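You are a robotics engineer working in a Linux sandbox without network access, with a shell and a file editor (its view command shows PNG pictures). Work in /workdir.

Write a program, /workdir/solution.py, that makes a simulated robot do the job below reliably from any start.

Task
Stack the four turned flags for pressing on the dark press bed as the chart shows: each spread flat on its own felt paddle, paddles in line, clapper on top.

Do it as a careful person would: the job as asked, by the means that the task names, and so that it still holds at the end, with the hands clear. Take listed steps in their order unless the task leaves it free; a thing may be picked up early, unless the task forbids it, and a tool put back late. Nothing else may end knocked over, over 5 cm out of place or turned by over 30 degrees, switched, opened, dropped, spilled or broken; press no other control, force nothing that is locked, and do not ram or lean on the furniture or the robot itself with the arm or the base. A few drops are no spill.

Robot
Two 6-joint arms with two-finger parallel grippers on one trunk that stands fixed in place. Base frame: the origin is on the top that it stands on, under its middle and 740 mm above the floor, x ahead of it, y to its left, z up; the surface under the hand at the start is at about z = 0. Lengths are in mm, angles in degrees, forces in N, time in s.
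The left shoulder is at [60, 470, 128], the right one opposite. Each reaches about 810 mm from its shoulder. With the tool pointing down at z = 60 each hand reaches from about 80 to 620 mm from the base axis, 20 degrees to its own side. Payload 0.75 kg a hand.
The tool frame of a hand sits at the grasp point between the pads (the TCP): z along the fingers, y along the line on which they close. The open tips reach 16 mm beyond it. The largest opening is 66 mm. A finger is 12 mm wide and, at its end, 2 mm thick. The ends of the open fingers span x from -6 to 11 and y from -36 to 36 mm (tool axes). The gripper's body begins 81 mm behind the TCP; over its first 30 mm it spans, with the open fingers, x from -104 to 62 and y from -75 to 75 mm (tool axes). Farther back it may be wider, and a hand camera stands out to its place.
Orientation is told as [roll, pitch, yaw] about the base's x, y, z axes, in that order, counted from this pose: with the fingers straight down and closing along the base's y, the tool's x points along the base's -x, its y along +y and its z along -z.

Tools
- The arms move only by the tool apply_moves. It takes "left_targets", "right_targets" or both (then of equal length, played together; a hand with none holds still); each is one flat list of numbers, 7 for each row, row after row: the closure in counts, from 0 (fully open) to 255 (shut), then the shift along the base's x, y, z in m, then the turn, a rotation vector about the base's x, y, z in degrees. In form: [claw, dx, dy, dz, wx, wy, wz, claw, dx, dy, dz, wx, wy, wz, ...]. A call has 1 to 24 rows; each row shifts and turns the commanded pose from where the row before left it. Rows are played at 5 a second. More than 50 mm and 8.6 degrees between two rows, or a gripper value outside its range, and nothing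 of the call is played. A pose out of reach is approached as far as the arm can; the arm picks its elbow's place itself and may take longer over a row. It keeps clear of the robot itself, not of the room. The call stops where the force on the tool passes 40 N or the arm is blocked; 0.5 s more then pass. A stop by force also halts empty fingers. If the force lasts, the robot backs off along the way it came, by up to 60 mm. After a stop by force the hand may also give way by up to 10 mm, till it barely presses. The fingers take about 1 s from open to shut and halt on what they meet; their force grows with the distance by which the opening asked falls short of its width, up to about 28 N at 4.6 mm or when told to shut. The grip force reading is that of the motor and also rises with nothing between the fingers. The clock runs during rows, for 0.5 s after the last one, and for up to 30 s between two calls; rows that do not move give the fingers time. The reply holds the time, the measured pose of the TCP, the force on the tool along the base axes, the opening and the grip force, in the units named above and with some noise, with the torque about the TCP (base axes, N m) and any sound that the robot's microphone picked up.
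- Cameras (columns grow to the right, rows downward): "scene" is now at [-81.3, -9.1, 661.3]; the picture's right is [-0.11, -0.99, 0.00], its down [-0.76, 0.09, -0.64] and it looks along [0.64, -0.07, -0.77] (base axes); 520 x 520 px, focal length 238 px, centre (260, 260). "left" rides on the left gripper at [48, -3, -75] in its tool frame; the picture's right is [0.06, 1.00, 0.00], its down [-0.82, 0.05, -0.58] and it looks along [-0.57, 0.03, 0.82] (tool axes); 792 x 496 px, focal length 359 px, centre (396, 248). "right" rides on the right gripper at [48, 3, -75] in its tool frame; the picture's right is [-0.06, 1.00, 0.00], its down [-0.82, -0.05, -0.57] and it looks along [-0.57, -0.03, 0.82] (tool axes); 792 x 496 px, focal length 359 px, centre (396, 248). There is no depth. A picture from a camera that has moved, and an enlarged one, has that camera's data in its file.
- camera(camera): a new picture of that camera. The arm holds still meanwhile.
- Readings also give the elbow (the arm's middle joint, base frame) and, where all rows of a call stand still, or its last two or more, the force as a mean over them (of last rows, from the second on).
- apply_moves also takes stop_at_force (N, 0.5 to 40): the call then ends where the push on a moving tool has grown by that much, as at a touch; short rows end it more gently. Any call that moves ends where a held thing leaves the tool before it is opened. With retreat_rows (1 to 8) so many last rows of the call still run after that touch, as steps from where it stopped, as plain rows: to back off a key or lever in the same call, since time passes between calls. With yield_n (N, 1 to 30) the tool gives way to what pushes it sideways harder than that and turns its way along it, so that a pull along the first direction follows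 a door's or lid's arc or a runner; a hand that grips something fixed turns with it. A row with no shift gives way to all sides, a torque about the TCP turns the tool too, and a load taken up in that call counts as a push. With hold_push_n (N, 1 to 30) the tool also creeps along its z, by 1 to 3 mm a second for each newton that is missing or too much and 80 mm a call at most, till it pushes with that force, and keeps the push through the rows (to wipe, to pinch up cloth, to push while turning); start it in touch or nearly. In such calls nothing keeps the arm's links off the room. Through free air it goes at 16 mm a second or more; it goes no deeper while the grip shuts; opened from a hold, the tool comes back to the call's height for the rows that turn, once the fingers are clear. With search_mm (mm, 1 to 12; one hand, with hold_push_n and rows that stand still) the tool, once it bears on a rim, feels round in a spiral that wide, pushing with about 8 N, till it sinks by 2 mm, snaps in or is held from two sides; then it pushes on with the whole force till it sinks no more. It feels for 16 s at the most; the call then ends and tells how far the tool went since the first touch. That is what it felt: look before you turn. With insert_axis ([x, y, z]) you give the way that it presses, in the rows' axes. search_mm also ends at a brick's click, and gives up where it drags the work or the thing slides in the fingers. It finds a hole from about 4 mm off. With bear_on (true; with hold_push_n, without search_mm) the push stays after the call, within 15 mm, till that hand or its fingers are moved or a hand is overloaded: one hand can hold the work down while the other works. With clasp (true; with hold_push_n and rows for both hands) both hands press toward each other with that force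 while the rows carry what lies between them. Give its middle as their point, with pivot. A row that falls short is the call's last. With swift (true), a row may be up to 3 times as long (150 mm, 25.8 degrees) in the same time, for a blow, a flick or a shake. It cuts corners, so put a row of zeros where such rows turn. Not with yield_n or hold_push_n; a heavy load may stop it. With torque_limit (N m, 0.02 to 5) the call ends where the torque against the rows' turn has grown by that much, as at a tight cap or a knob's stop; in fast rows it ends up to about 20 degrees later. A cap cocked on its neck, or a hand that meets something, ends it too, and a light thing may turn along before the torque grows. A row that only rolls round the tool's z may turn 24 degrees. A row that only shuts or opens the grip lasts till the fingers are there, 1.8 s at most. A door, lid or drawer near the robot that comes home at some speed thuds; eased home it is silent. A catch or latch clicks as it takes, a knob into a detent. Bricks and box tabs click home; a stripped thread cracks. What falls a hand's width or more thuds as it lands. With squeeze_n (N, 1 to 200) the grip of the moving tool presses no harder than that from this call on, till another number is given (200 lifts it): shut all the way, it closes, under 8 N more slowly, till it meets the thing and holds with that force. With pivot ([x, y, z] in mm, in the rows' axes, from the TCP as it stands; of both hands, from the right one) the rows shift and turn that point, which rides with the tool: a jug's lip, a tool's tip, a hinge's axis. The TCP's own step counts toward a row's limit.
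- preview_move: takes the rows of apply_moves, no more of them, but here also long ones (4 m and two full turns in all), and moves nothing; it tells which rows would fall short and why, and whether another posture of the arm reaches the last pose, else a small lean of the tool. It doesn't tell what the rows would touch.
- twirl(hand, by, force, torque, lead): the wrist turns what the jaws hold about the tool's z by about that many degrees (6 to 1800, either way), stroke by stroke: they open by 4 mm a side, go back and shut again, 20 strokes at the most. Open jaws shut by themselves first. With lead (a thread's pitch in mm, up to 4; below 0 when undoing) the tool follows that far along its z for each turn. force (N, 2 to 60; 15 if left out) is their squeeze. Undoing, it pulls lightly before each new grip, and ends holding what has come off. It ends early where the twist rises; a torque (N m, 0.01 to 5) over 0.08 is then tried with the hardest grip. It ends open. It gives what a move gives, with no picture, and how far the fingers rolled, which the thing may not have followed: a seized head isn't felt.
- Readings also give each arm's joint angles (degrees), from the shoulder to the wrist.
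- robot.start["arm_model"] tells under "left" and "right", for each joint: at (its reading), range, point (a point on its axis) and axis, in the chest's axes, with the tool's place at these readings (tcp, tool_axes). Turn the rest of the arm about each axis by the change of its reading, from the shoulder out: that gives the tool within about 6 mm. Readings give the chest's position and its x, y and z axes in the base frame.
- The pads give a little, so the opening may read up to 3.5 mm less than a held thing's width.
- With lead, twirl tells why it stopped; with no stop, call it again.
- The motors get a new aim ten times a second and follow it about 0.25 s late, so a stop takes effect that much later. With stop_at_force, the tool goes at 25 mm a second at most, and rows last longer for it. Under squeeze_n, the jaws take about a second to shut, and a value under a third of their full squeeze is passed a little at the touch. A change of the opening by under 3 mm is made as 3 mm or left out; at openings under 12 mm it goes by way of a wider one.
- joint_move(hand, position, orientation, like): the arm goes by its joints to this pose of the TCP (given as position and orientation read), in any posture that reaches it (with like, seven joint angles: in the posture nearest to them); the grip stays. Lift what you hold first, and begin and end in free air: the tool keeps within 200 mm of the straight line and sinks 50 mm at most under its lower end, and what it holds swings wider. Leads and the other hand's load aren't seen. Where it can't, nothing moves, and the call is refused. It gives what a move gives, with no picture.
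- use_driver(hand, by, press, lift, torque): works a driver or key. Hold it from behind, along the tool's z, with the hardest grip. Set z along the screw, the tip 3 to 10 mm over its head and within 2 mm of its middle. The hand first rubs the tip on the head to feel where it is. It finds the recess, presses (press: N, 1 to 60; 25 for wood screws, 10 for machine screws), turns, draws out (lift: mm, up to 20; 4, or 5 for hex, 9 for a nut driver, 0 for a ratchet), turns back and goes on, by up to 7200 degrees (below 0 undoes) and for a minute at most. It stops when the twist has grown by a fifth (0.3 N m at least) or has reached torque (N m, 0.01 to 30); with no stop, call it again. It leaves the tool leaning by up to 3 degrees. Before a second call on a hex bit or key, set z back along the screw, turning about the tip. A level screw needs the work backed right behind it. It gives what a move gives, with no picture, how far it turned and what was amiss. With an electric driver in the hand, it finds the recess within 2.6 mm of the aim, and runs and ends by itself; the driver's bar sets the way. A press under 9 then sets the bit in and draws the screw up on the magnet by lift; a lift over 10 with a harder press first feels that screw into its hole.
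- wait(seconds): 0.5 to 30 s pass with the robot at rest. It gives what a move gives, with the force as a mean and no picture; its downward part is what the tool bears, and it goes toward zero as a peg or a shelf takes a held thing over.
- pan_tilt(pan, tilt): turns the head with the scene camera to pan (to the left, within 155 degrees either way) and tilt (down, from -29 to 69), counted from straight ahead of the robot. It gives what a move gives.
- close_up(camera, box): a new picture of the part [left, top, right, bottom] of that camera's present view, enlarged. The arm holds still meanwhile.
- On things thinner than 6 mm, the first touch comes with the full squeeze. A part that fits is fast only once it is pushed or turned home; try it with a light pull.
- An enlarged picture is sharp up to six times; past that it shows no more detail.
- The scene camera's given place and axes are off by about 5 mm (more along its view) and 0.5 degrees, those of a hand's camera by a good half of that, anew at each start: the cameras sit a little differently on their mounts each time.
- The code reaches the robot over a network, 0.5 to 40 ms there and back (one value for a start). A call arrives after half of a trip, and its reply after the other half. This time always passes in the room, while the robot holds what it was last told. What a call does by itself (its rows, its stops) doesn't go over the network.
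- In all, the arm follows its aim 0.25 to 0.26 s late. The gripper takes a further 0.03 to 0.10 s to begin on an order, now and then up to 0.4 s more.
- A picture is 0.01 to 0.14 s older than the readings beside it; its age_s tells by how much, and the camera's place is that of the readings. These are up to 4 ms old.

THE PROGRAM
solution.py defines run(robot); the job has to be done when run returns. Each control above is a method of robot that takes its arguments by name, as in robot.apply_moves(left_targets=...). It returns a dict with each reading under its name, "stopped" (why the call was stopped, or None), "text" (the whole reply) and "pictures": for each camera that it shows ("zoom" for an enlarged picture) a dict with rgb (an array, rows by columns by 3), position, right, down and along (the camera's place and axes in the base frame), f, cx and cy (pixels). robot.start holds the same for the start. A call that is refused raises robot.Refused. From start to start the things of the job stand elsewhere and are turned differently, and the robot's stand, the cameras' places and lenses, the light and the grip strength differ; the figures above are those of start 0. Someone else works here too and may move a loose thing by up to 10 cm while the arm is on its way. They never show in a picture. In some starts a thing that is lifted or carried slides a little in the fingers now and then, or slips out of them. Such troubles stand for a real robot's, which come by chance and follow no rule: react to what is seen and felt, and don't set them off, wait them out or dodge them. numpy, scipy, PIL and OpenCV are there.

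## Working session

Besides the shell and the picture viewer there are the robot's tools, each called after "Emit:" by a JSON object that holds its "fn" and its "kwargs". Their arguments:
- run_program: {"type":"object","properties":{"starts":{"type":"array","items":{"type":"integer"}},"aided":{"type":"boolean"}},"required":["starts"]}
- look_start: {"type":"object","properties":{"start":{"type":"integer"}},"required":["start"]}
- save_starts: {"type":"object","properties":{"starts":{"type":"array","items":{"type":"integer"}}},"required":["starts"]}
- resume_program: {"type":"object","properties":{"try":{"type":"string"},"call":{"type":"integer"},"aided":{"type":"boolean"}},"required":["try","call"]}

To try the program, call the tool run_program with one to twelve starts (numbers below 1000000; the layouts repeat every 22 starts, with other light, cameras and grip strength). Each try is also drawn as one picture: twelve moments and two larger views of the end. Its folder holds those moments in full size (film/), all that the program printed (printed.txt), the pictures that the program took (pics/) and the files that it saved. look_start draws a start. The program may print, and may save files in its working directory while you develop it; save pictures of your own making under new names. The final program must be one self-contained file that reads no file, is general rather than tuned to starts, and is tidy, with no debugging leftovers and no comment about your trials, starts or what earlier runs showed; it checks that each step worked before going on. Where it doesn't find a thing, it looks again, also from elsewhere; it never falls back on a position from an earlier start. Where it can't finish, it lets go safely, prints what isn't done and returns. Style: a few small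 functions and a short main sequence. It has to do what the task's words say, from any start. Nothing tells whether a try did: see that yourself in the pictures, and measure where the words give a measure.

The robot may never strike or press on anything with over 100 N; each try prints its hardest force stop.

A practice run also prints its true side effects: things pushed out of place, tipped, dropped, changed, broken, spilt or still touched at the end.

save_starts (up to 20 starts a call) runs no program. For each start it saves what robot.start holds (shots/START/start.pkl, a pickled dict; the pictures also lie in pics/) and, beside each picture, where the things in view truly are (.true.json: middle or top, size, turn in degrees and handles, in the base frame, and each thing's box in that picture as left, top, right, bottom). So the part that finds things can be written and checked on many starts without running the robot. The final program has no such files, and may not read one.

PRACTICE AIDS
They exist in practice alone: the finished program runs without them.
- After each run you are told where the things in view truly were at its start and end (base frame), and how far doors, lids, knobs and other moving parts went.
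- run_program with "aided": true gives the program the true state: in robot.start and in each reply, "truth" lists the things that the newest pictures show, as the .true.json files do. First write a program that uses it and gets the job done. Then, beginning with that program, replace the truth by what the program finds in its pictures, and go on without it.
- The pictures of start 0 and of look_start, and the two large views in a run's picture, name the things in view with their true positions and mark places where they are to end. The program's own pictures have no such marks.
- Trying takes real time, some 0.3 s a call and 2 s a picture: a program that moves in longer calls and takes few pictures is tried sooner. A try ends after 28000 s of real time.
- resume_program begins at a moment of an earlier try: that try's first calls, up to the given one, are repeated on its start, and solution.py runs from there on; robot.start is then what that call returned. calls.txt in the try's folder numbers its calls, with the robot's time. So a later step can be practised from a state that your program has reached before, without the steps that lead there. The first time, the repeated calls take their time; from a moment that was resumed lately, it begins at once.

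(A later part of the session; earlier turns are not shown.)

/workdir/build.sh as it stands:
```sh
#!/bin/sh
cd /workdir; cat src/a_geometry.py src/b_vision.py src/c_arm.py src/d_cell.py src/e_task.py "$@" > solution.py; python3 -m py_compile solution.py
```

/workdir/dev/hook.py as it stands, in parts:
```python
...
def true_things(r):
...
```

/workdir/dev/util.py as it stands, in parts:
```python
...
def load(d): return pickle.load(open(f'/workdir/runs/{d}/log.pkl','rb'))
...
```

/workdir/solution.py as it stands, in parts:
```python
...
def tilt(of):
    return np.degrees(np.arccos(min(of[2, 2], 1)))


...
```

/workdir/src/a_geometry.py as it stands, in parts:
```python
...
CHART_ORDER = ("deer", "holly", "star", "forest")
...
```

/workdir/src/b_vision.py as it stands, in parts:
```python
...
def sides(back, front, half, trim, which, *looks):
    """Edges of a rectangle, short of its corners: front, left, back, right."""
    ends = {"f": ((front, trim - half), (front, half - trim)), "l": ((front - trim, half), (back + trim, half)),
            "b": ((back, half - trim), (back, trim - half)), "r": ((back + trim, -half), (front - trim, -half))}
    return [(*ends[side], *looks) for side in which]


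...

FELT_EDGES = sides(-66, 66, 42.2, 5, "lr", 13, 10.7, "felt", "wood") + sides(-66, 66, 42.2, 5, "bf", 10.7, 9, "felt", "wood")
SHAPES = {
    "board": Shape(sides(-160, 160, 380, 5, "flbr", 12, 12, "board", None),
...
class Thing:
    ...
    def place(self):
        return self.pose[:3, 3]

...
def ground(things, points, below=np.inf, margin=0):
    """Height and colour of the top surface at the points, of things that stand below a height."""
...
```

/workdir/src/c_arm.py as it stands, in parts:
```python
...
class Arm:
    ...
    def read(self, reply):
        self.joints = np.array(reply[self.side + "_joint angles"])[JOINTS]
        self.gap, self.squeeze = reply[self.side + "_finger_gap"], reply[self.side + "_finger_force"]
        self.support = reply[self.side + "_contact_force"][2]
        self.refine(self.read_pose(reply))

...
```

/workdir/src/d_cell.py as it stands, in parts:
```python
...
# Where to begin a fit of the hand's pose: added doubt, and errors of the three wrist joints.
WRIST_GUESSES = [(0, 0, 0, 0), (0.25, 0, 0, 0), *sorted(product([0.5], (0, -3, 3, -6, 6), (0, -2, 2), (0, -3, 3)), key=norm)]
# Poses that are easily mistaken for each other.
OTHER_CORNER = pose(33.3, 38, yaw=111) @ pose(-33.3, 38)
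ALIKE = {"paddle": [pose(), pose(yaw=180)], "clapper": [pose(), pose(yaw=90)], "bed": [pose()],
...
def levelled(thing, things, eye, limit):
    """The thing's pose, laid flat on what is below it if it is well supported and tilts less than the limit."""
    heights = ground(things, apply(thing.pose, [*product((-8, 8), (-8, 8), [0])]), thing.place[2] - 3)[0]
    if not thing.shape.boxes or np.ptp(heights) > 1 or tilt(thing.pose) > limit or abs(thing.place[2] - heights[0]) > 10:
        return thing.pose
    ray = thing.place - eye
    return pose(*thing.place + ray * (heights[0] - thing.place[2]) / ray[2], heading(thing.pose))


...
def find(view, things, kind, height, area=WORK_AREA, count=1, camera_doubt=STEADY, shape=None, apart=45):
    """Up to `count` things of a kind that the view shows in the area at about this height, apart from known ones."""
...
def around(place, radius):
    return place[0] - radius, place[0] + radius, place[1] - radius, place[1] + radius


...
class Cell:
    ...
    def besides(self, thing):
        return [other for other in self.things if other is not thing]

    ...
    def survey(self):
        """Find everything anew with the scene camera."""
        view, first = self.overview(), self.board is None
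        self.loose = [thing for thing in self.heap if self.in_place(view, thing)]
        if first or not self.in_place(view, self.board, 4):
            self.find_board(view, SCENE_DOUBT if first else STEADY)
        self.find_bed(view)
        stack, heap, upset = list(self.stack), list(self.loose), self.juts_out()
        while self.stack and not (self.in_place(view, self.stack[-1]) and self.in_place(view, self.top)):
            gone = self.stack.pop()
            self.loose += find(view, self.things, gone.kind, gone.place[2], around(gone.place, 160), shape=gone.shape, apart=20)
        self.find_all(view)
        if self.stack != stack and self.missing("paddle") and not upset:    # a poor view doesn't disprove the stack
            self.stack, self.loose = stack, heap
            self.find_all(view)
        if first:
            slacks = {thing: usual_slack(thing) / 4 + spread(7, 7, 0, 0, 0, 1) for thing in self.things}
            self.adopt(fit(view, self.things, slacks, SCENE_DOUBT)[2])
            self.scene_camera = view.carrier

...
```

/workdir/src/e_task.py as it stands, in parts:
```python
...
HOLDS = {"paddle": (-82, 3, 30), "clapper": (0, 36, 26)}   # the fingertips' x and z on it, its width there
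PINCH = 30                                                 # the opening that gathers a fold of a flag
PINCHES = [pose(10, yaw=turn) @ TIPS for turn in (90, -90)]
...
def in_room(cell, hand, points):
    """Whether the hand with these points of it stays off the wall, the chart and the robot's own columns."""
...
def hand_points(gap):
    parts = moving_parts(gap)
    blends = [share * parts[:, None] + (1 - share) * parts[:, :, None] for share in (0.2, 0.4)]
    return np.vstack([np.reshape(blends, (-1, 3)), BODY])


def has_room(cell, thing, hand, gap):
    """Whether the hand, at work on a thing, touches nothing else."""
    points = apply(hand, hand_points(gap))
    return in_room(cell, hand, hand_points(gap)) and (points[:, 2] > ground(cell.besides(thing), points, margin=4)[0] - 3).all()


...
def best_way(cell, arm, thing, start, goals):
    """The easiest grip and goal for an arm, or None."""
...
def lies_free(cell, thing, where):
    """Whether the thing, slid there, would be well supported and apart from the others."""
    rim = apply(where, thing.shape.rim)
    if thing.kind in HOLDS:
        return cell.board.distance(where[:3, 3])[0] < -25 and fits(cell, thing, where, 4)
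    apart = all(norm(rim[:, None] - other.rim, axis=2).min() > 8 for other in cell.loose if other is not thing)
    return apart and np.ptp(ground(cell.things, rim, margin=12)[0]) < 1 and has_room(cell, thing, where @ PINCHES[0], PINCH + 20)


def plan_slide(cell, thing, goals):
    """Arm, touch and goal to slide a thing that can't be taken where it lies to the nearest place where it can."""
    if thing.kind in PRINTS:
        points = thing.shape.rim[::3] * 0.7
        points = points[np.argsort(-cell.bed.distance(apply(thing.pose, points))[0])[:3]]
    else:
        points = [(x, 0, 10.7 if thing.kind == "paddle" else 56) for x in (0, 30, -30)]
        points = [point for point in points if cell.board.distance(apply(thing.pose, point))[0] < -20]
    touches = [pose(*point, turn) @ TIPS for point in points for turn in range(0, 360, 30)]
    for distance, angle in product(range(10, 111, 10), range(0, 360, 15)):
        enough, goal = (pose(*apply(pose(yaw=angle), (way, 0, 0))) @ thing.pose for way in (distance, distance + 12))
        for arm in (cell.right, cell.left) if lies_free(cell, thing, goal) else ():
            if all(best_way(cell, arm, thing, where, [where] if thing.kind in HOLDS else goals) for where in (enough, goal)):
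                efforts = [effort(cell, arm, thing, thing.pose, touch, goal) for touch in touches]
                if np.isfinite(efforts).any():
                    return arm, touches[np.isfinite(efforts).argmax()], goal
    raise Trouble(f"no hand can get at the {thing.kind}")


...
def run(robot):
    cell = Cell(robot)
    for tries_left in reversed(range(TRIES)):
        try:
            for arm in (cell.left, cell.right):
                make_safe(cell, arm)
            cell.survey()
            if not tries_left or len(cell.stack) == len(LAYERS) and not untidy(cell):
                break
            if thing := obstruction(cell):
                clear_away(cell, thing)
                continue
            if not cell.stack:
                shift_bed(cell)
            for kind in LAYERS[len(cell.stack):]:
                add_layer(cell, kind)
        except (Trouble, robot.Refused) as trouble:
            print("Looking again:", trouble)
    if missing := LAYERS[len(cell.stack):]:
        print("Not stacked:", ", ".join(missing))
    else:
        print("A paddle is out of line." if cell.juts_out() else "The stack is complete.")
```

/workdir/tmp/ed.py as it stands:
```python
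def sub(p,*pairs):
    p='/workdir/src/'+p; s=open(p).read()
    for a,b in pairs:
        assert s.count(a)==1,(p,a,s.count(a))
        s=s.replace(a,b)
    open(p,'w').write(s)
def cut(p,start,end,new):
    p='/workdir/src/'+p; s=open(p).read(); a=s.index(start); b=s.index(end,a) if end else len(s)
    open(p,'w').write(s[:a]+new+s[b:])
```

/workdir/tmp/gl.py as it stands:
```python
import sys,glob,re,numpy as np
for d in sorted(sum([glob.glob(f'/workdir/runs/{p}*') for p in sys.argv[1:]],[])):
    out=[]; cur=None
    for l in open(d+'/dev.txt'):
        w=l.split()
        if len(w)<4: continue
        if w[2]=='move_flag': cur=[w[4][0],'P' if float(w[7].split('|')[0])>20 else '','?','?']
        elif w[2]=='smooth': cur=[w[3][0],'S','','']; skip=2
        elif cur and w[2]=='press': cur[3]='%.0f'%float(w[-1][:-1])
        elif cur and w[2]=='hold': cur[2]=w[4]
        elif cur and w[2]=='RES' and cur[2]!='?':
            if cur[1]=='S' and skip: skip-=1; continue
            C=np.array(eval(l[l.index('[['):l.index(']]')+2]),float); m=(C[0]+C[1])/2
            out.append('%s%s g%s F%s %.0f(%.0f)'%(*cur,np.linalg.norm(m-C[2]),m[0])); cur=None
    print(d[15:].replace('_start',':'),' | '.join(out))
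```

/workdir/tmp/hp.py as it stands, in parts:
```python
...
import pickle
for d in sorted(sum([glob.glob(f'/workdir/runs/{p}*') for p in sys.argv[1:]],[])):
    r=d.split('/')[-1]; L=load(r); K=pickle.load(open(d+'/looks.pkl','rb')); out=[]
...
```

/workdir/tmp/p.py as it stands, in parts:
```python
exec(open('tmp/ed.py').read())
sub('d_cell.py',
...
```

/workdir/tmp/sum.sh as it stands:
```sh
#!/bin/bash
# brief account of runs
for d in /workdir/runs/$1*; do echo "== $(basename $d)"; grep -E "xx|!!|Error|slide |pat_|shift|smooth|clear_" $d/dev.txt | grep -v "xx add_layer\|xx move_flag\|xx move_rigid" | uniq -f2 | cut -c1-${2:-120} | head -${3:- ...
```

```bash
cd /workdir && cp -r src src_bak_053 && tmp/sum.sh 053 110 8 | grep -v DONE | cut -c1-230; python3 tmp/gl.py 053; cat tmp/hl.py | head -20; ls runs/053_start63 runs/053_start63/film
```

```text
== 053_start57
20 t42 shift_bed 42 (356 -271 12|0 t0.0)
91 90 90 87 
327 t423 END p[ 0  0 13  1] p[-1  0 26  1] p[-2  0 39  1] c[   0    1   53 -179] deer? holly? star? forest?
== 053_start58
86 91 90 91 
348 t424 END p[-1 -1 13  0] p[-1  0 26  0] p[-2  1 39  1] c[  -2    0   53 -179] deer? holly? star? forest?
== 053_start59
21 t48 shift_bed 42 (297 -230 12|20 t0.0)
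85 95 88 91 
310 t396 END p[-2  0 13  0] p[-4  0 26  0] p[-4  1 39  0] c[-6  3 53  0] deer? holly? star? forest?
== 053_start60
21 t44 shift_bed 32 (369 -280 12|12 t0.0)
98 t152 slide right holly (261 -399 -0|-3 t0.0) grip (-35 4 16|0 t0.0) to (272 -439 -0|-3 t0.0)
84 85 90 87 
325 t438 END p[-2  3 13  1] p[-2  3 26  1] p[-4  3 39  2] c[  -4    3   53 -177] deer? holly? star? forest?
== 053_start61
148 t190 !! stopped in row 4 (left hand): the held thing left the tool; the commanded pose is now the measured
148 t190   xx follow the left arm was stopped: stopped in row 4 (left hand): the held thing left the tool; the
148 t190   xx move the left arm was stopped: stopped in row 4 (left hand): the held thing left the tool; the c
93 83 93 90 
349 t417 END p[ 0  1 13 -1] p[-1  2 26  0] p[-4  3 39  0] c[-8  9 53 -1] deer? holly? star? forest?
== 053_start62
21 t47 shift_bed 42 (314 -284 12|-6 t0.0)
201 t269 slide right star (384 -400 -0|1 t0.0) grip (18 -25 16|60 t0.0) to (363 -436 -0|1 t0.0)
84 85 91 91 
354 t443 END p[-1  0 14  0] p[-4  0 27  0] p[-6  1 40  0] c[ -2   4  54 180] deer? holly? star? forest?
== 053_start63
22 t45 shift_bed 42 (321 -201 12|28 t0.0)
203 t269 pat_down
242 t313 slide left paddle (243 468 12|-69 t0.2) grip (30 0 27|0 t0.0) to (266 445 12|-69 t0.2)
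257 t333 slide left paddle (255 441 12|-69 t0.0) grip (0 0 27|0 t0.0) to (277 441 12|-69 t0.0)
272 t347 slide left paddle (248 466 13|-68 t0.4) grip (30 0 27|0 t0.0) to (264 438 13|-68 t0.4)
87 90 89 90 
432 t543 END p[-1  2 13  0] p[-2  2 27  0] p[-4  3 40  0] c[-7  5 53  1] deer? holly? star? forest[[51, -36, 14], [49, 39, 14], [-48, -2, 12]] 1.0
== 053_start66
22 t48 shift_bed 42 (316 -274 12|12 t0.0)
94 t146 slide right holly (262 -391 -0|-2 t0.0) grip (23 -24 16|60 t0.0) to (251 -431 -0|-2 t0.0)
87 89 84 89 
332 t416 END p[-1  2 14  0] p[ 0  2 27  0] p[ 1  3 40  0] c[  0   3  54 180] deer? holly? star? forest?
== 053_start67
21 t40 shift_bed 42 (348 -220 12|-12 t0.0)
201 t263 slide right star (392 -343 -0|1 t0.0) grip (18 -25 16|60 t0.0) to (371 -380 -0|1 t0.0)
96 91 89 93 
390 t474 END p[-3  1 13  0] p[-5  3 26  0] p[-5  4 39  0] c[ 1  4 53  0] deer? holly? star? forest[[51, -36, 12], [50, 38, 14], [-48, -2, 13]] 1.0
== 053_start69
89 91 90 81 
327 t408 END p[ 0  0 13 -1] p[-1  1 26 -1] p[-1  2 39  0] c[-3  3 53  0] deer? holly? star? forest?
== 053_start70
20 t42 shift_bed 36 (386 -262 12|14 t0.0)
90 91 88 81 
306 t398 END p[ 1  0 13  0] p[ 0 -1 26 -1] p[ 1 -1 39 -1] c[-8  3 53 -1] deer? holly? star? forest?
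== 053_start73
283 t368   xx check_load the clapper has slipped out of the fingers
89 86 84 89 
352 t441 END p[ 2  0 13  0] p[ 1  1 26  0] p[-1  1 39  0] c[-1  3 53 -1] deer? holly? star? forest?
53:57 d g7.6 F8 94(48) | h g8.3 F8 90(48) | s g7.6 F9 94(48) | f g2.3 F9 86(46)
53:58 d g2.8 F9 85(42) | h g3.2 F10 94(50) | s g6.4 F7 92(48) | f g6.9 F11 93(50)
53:59 d g7.8 F8 87(46) | h g1.9 F10 94(52) | s g7.4 F8 89(44) | f g7.8 F8 94(50)
53:60 d g2.3 F8 84(46) | h g2.7 F10 86(54) | s g2.7 F9 90(44) | f g2.3 F7 89(47)
53:61 d g2.5 F8 90(48) | h g7.9 F8 82(40) | s g2.2 F9 93(50) | f g2.9 F10 89(45)
53:62 d g7.5 F9 84(42) | h g2.6 F10 86(47) | s g7.5 F9 94(51) | f g8.3 F8 95(53)
53:63 d g2.4 F8 90(48) | h g6.5 F13 88(46) | s g7.1 F10 92(49) | f g6.8 F12 94(48)
53:66 d g8.3 F8 90(52) | h g8.1 F9 88(56) | s g8.3 F9 89(54) | f g2.2 F8 91(51)
53:67 d g2.2 F8 100(54) | h g2.6 F11 88(46) | s g2.9 F9 93(47) | f g3.2 F11 96(48)
53:69 d g2.5 F8 89(45) | h g7.8 F10 93(50) | s g7.1 F6 93(51) | f g7.8 F11 84(42)
53:70 d g8.2 F8 94(46) | h g6.5 F9 94(50) | s g6.8 F8 91(49) | f g6.5 F10 84(40)
53:73 d g2.6 F10 90(44) | h g7.1 F9 87(42) | s g4.1 F8 86(53) | f g3.4 F10 89(43)
import sys,pickle,glob,numpy as np,re
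exec(open('/workdir/src/a_geometry.py').read()); exec(open('/workdir/src/b_vision.py').read())
s=open('/workdir/dev/hook.py').read(); exec(s[:s.index('class Log')])
for d in sorted(glob.glob('/workdir/runs/0[234]*')):
    try: L=pickle.load(open(d+'/log.pkl','rb'))
    except Exception: continue
    if L[0][2]['time_s']>1: continue
    res={}
    for i,(n,k,r) in enumerate(L):
        if not r.get('pictures'): continue
        T=true_things(r); P=[t for t in T if t.kind=='paddle' and t.place[2]>30 and t.place[2]<100]
        for t in T:
            if t.kind in CHART_ORDER and 40<t.place[2]<95:
                C=np.array(t.raw['own_corners'][:3]); ln=norm((C[0]+C[1])/2-C[2])
                under=[p for p in P if norm((p.place-t.place)[:2])<45 and 5<t.place[2]-p.place[2]<20]
                over=[p for p in P if norm((p.place-t.place)[:2])<60 and -1<p.place[2]-t.place[2]<45]
                if under and not over and t.raw['lies_open']>0.9 and 'b' not in res.get(t.kind,{}): res.setdefault(t.kind,{})['a']=(ln,t.raw['size'][2] if 'size' in t.raw else 0)
                elif over and min(p.place[2] for p in over)-t.place[2]<4: res.setdefault(t.kind,{})['b']=ln
    if 'b' in res.get('holly',{}): print(d[14:].replace('_start',':'),*['%s %.0f h%.0f>%.0f'%(k[0],*v.get('a',(0,0)),v.get('b',0)) for k,v in res.items()],end=' | ')
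runs/053_start63:
calls.txt
dev.txt
film
film.png
log.pkl
looks.pkl
pics
printed.txt
solution.py

runs/053_start63/film:
00_0s.png
01_36s.png
02_75s.png
03_100s.png
04_127s.png
05_160s.png
06_193s.png
07_240s.png
08_299s.png
09_374s.png
10_465s.png
11_543s.png
```

```bash
cd /workdir && cat > tmp/hl2.py <<'EOF'
import sys,pickle,glob,numpy as np,re
exec(open('/workdir/src/a_geometry.py').read()); exec(open('/workdir/src/b_vision.py').read())
s=open('/workdir/dev/hook.py').read(); exec(s[:s.index('class Log')])
for d in sorted(sum([glob.glob(f'/workdir/runs/{p}*') for p in sys.argv[1:]],[])):
    L=pickle.load(open(d+'/log.pkl','rb')); res={}
    for i,(n,k,r) in enumerate(L):
        if not r.get('pictures'): continue
        T=true_things(r); P=[t for t in T if t.kind in('paddle','clapper') and t.place[2]>30 and t.place[2]<100]
        for t in T:
            if t.kind in CHART_ORDER and 40<t.place[2]<95:
                C=np.array(t.raw['own_corners'][:3]); ln=norm((C[0]+C[1])/2-C[2])
                over=[p for p in P if norm((p.place-t.place)[:2])<60 and -1<p.place[2]-t.place[2]<45]
                e=res.setdefault(t.kind,{})
                if not over and 'a' not in e: e['a']=ln
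                elif over and min(p.place[2] for p in over)-t.place[2]<4: e['b']=(ln,t.raw['lies_open'])
    print(d[18:].replace('_start',''),*['%s%.0f>%s'%(k[0],v.get('a',0),'%.0f/%.2f'%v['b'] if 'b' in v else '?') for k,v in res.items()])
EOF
python3 tmp/hl2.py 051 053; python3 - <<'EOF'
import glob,numpy as np,re
R={'paddle':[],'clapper':[]}
for f in glob.glob('/workdir/runs/05[13]*/dev.txt'):
    last=None
    for l in open(f):
        if 'seated True' in l: last=np.array(l[l.index('[')+1:l.index(']')].split(),float)
        w=l.split()
        if len(w)>4 and w[2]=='DONE' and w[3] in R and w[4]!='1': R[w[3]].append(last)
for k,v in R.items(): v=np.array(v); v[:,5]=(v[:,5]+90)%180-90; print(k,len(v),v.mean(0).round(2),v.std(0).round(2))
EOF
```

```text
start46 d93>97/1.00 h89>99/1.00 s95>100/1.00 f86>98/1.00
start49 d90>96/1.00 h92>99/1.00 s93>99/1.00 f94>99/1.00
start50 d88>98/1.00 h96>99/1.00 s94>99/1.00 f96>99/1.00
start52 d94>99/1.00 h84>98/1.00 s93>98/1.00 f93>99/1.00
start53 d90>98/1.00 h93>99/1.00 s92>98/1.00 f93>98/1.00
start54 d94>99/1.00 h94>99/1.00 s83>99/1.00 f93>99/1.00
start55 d87>94/1.00 h92>98/1.00 s92>97/1.00 f84>98/1.00
start56 d83>100/1.00 h88>97/1.00 s92>96/1.00 f94>99/1.00
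start57 d94>100/1.00 h90>98/1.00 s94>99/1.00 f86>97/1.00
start58 d85>96/1.00 h94>99/1.00 s92>98/1.00 f93>99/1.00
start59 d87>98/1.00 h94>98/1.00 s89>97/1.00 f94>99/1.00
start60 d84>86/1.00 h85>99/1.00 s90>97/1.00 f90>98/1.00
start61 d90>98/1.00 h82>99/1.00 s93>97/1.00 f90>98/1.00
start62 d84>99/1.00 h86>97/1.00 s94>99/1.00 f95>99/1.00
start63 d90>98/1.00 h88>88/1.00 s92>100/1.00 f93>98/1.00
start66 d90>99/1.00 h87>99/1.00 s89>99/1.00 f91>98/1.00
start67 d100>100/1.00 h88>99/1.00 s93>99/1.00 f96>99/1.00
start69 d88>98/1.00 h93>98/1.00 s93>98/1.00 f84>98/1.00
start70 d94>100/1.00 h93>100/1.00 s91>98/1.00 f84>99/1.00
start73 d90>99/1.00 h87>99/1.00 s86>99/1.00 f90>98/1.00
paddle 60 [0.45 0.41 0.   0.   0.   0.12] [1.37 0.71 0.   0.   0.   0.25]
clapper 20 [0.46 0.9  0.   0.   0.   0.04] [2.68 1.36 0.   0.   0.   0.32]
```

View /workdir/runs/053_start63/film.png

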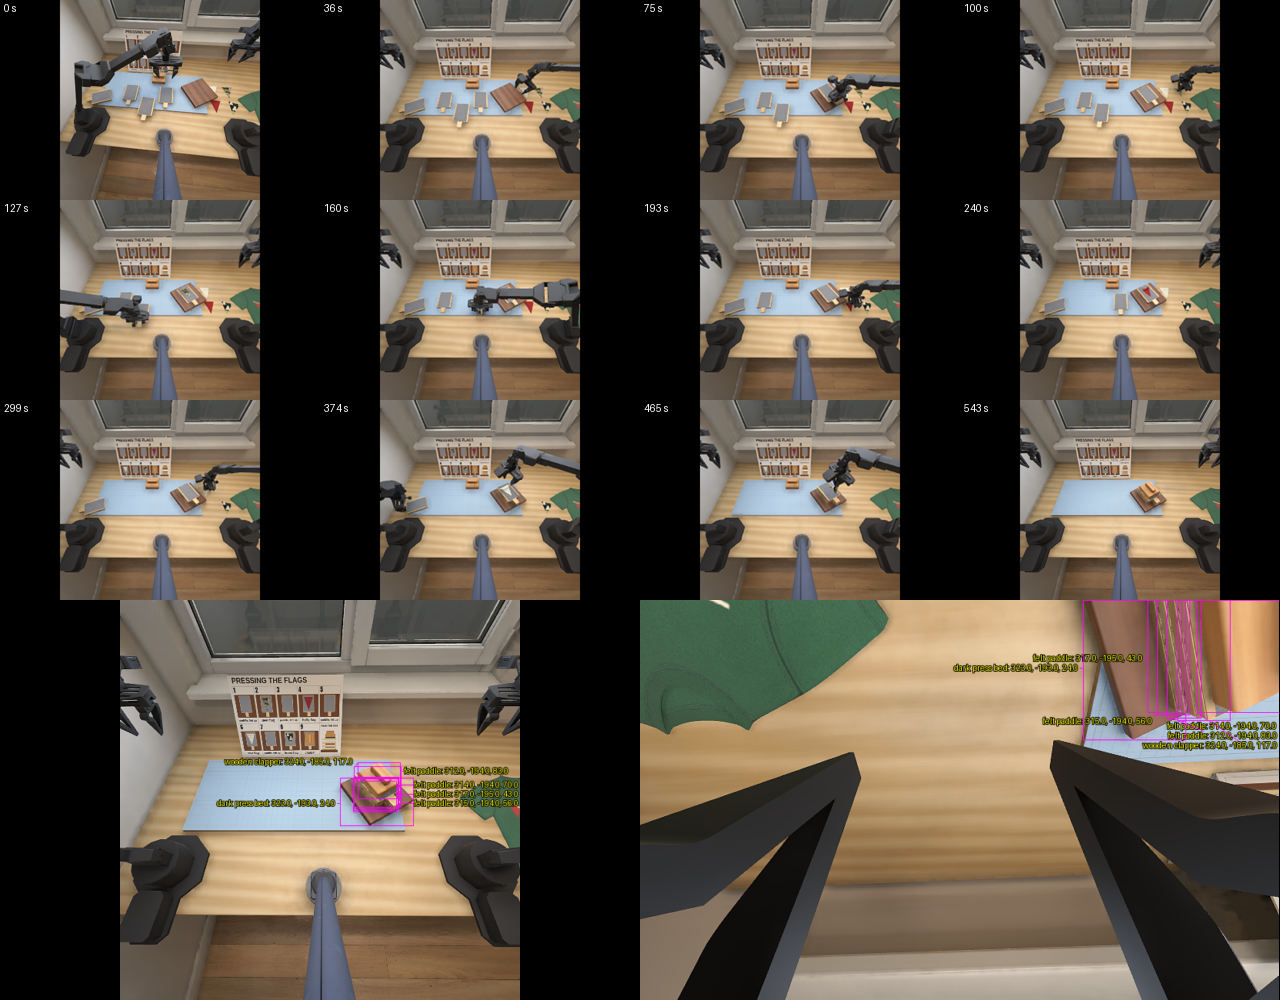

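```bash
cd /workdir && ./build.sh && cat src/a_geometry.py && python3 - <<'EOF'
import ast,re,collections
s=open('solution.py').read(); t=ast.parse(s)
names=collections.Counter()
for n in ast.walk(t):
    if isinstance(n,ast.Name) and isinstance(n.ctx,ast.Load): names[n.id]+=1
    if isinstance(n,ast.Attribute) and isinstance(n.ctx,ast.Load): names[n.attr]+=1
defs=[n.name for n in ast.walk(t) if isinstance(n,(ast.FunctionDef,ast.ClassDef))]+[x.id for n in ast.walk(t) if isinstance(n,ast.Name) and isinstance(n.ctx,ast.Store) for x in [n]]+[n.attr for n in ast.walk(t) if isinstance(n,ast.Attribute) and isinstance(n.ctx,ast.Store)]+[a.asname or a.name for n in t.body if isinstance(n,(ast.Import,ast.ImportFrom)) for a in n.names]
print('unused',sorted({d for d in defs if not names[d]}))
for f in ast.walk(t):
    if isinstance(f,ast.FunctionDef):
        used={n.id for n in ast.walk(f) if isinstance(n,ast.Name) and isinstance(n.ctx,ast.Load)}
        u=[a.arg for a in f.args.args if a.arg not in used and a.arg!='self']
        if u: print('unused arg',f.name,u)
print('long',[(i+1,len(l)) for i,l in enumerate(s.split('\n')) if len(l)>120])
print('longest functions',sorted([(f.end_lineno-f.lineno+1,f.name) for f in ast.walk(t) if isinstance(f,ast.FunctionDef)])[-6:], len(s.split('\n')))
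EOF
```

```text
"""Stack four flags for pressing as the chart shows: paddle, flag, ..., clapper.

Lengths are in mm and angles in degrees. A pose is a 4 x 4 matrix in the base frame.
A hand's pose has z pointing back along the fingers and y along their closing line.
"""
from itertools import product

import cv2
import numpy as np
from numpy.linalg import inv, norm
from scipy.linalg import block_diag

CHART_ORDER = ("deer", "holly", "star", "forest")


class Trouble(Exception):
    """A step did not work out; look again before going on."""


# ---------------------------------------------------------------- geometry

def rotation(vector):
    return cv2.Rodrigues(np.radians(np.asarray(vector, float)))[0]


def frame(position, axes):
    result = np.eye(4)
    result[:3, :3], result[:3, 3] = axes, position
    return result


def pose(x=0, y=0, z=0, yaw=0, pitch=0, roll=0):
    return frame((x, y, z), rotation((0, 0, yaw)) @ rotation((0, pitch, 0)) @ rotation((roll, 0, 0)))


def nudged(start, twist):
    """The pose shifted by twist[:3] and turned about its own origin by twist[3:]."""
    return frame(start[:3, 3] + twist[:3], rotation(twist[3:]) @ start[:3, :3])


def between(start, end):
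    """The twist that takes one pose to another."""
    turn = cv2.Rodrigues(end[:3, :3] @ start[:3, :3].T)[0].ravel()
    return np.r_[end[:3, 3] - start[:3, 3], np.degrees(turn)]


def spread(*twist):
    """The doubt (a covariance) about a pose that may be wrong by about this twist."""
    return np.diag(np.square(twist))


def apply(transform, points):
    return np.asarray(points) @ transform[:3, :3].T + transform[:3, 3]


def raised(start, by):
    return pose(z=by) @ start


def heading(of):
    return np.degrees(np.arctan2(of[1, 0], of[0, 0]))


def tilt(of):
    return np.degrees(np.arccos(min(of[2, 2], 1)))


def wrapped(angle, period=360):
    return (angle + period / 2) % period - period / 2


unused ['_', '__init__', 'run']
long [(116, 125), (617, 125), (658, 121), (794, 128), (1013, 128), (1089, 129), (1104, 125)]
longest functions [(20, 'line'), (21, 'align'), (22, 'run'), (28, 'shift_bed'), (35, 'candidates'), (44, 'fit')] 1402
```

```bash
cd /workdir && python3 - <<'EOF'
exec(open('tmp/ed.py').read())
sub('b_vision.py',
('''FELT_EDGES = sides(-66, 66, 42.2, 5, "lr", 13, 10.7, "felt", "wood") + sides(-66, 66, 42.2, 5, "bf", 10.7, 9, "felt", "wood")
''','''FELT_EDGES = (sides(-66, 66, 42.2, 5, "lr", 13, 10.7, "felt", "wood")
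              + sides(-66, 66, 42.2, 5, "bf", 10.7, 9, "felt", "wood"))
'''))
sub('d_cell.py',
('''WRIST_GUESSES = [(0, 0, 0, 0), (0.25, 0, 0, 0), *sorted(product([0.5], (0, -3, 3, -6, 6), (0, -2, 2), (0, -3, 3)), key=norm)]
''','''WRIST_GUESSES = [(0, 0, 0, 0), (0.25, 0, 0, 0),
                 *sorted(product([0.5], (0, -3, 3, -6, 6), (0, -2, 2), (0, -3, 3)), key=norm)]
'''),
('''    if not thing.shape.boxes or np.ptp(heights) > 1 or tilt(thing.pose) > limit or abs(thing.place[2] - heights[0]) > 10:
''','''    supported = np.ptp(heights) <= 1 and abs(thing.place[2] - heights[0]) <= 10
    if not thing.shape.boxes or not supported or tilt(thing.pose) > limit:
'''),
('''            self.loose += find(view, self.things, gone.kind, gone.place[2], around(gone.place, 160), shape=gone.shape, apart=20)
''','''            area = around(gone.place, 160)
            self.loose += find(view, self.things, gone.kind, gone.place[2], area, shape=gone.shape, apart=20)
'''))
sub('e_task.py',
('''    return in_room(cell, hand, hand_points(gap)) and (points[:, 2] > ground(cell.besides(thing), points, margin=4)[0] - 3).all()
''','''    below = ground(cell.besides(thing), points, margin=4)[0]
    return in_room(cell, hand, hand_points(gap)) and (points[:, 2] > below - 3).all()
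'''),
('''    return apart and np.ptp(ground(cell.things, rim, margin=12)[0]) < 1 and has_room(cell, thing, where @ PINCHES[0], PINCH + 20)
''','''    level = np.ptp(ground(cell.things, rim, margin=12)[0]) < 1
    return apart and level and has_room(cell, thing, where @ PINCHES[0], PINCH + 20)
'''),
('''            if all(best_way(cell, arm, thing, where, [where] if thing.kind in HOLDS else goals) for where in (enough, goal)):
''','''            if all(best_way(cell, arm, thing, where, [where] if thing.kind in HOLDS else goals)
                   for where in (enough, goal)):
'''),
('except (Trouble, robot.Refused) as trouble:','except (Trouble, robot.Refused, np.linalg.LinAlgError) as trouble:'))
EOF
./build.sh && awk 'length>120' solution.py | wc -l && grep -n "truth\|pickle\|open(\|LOG\|start [0-9]" solution.py; md5sum solution.py; cp solution.py final_v1.py
```

```text
0
b33df300c5ae9e46d6793be8bcf57d82  solution.py
```

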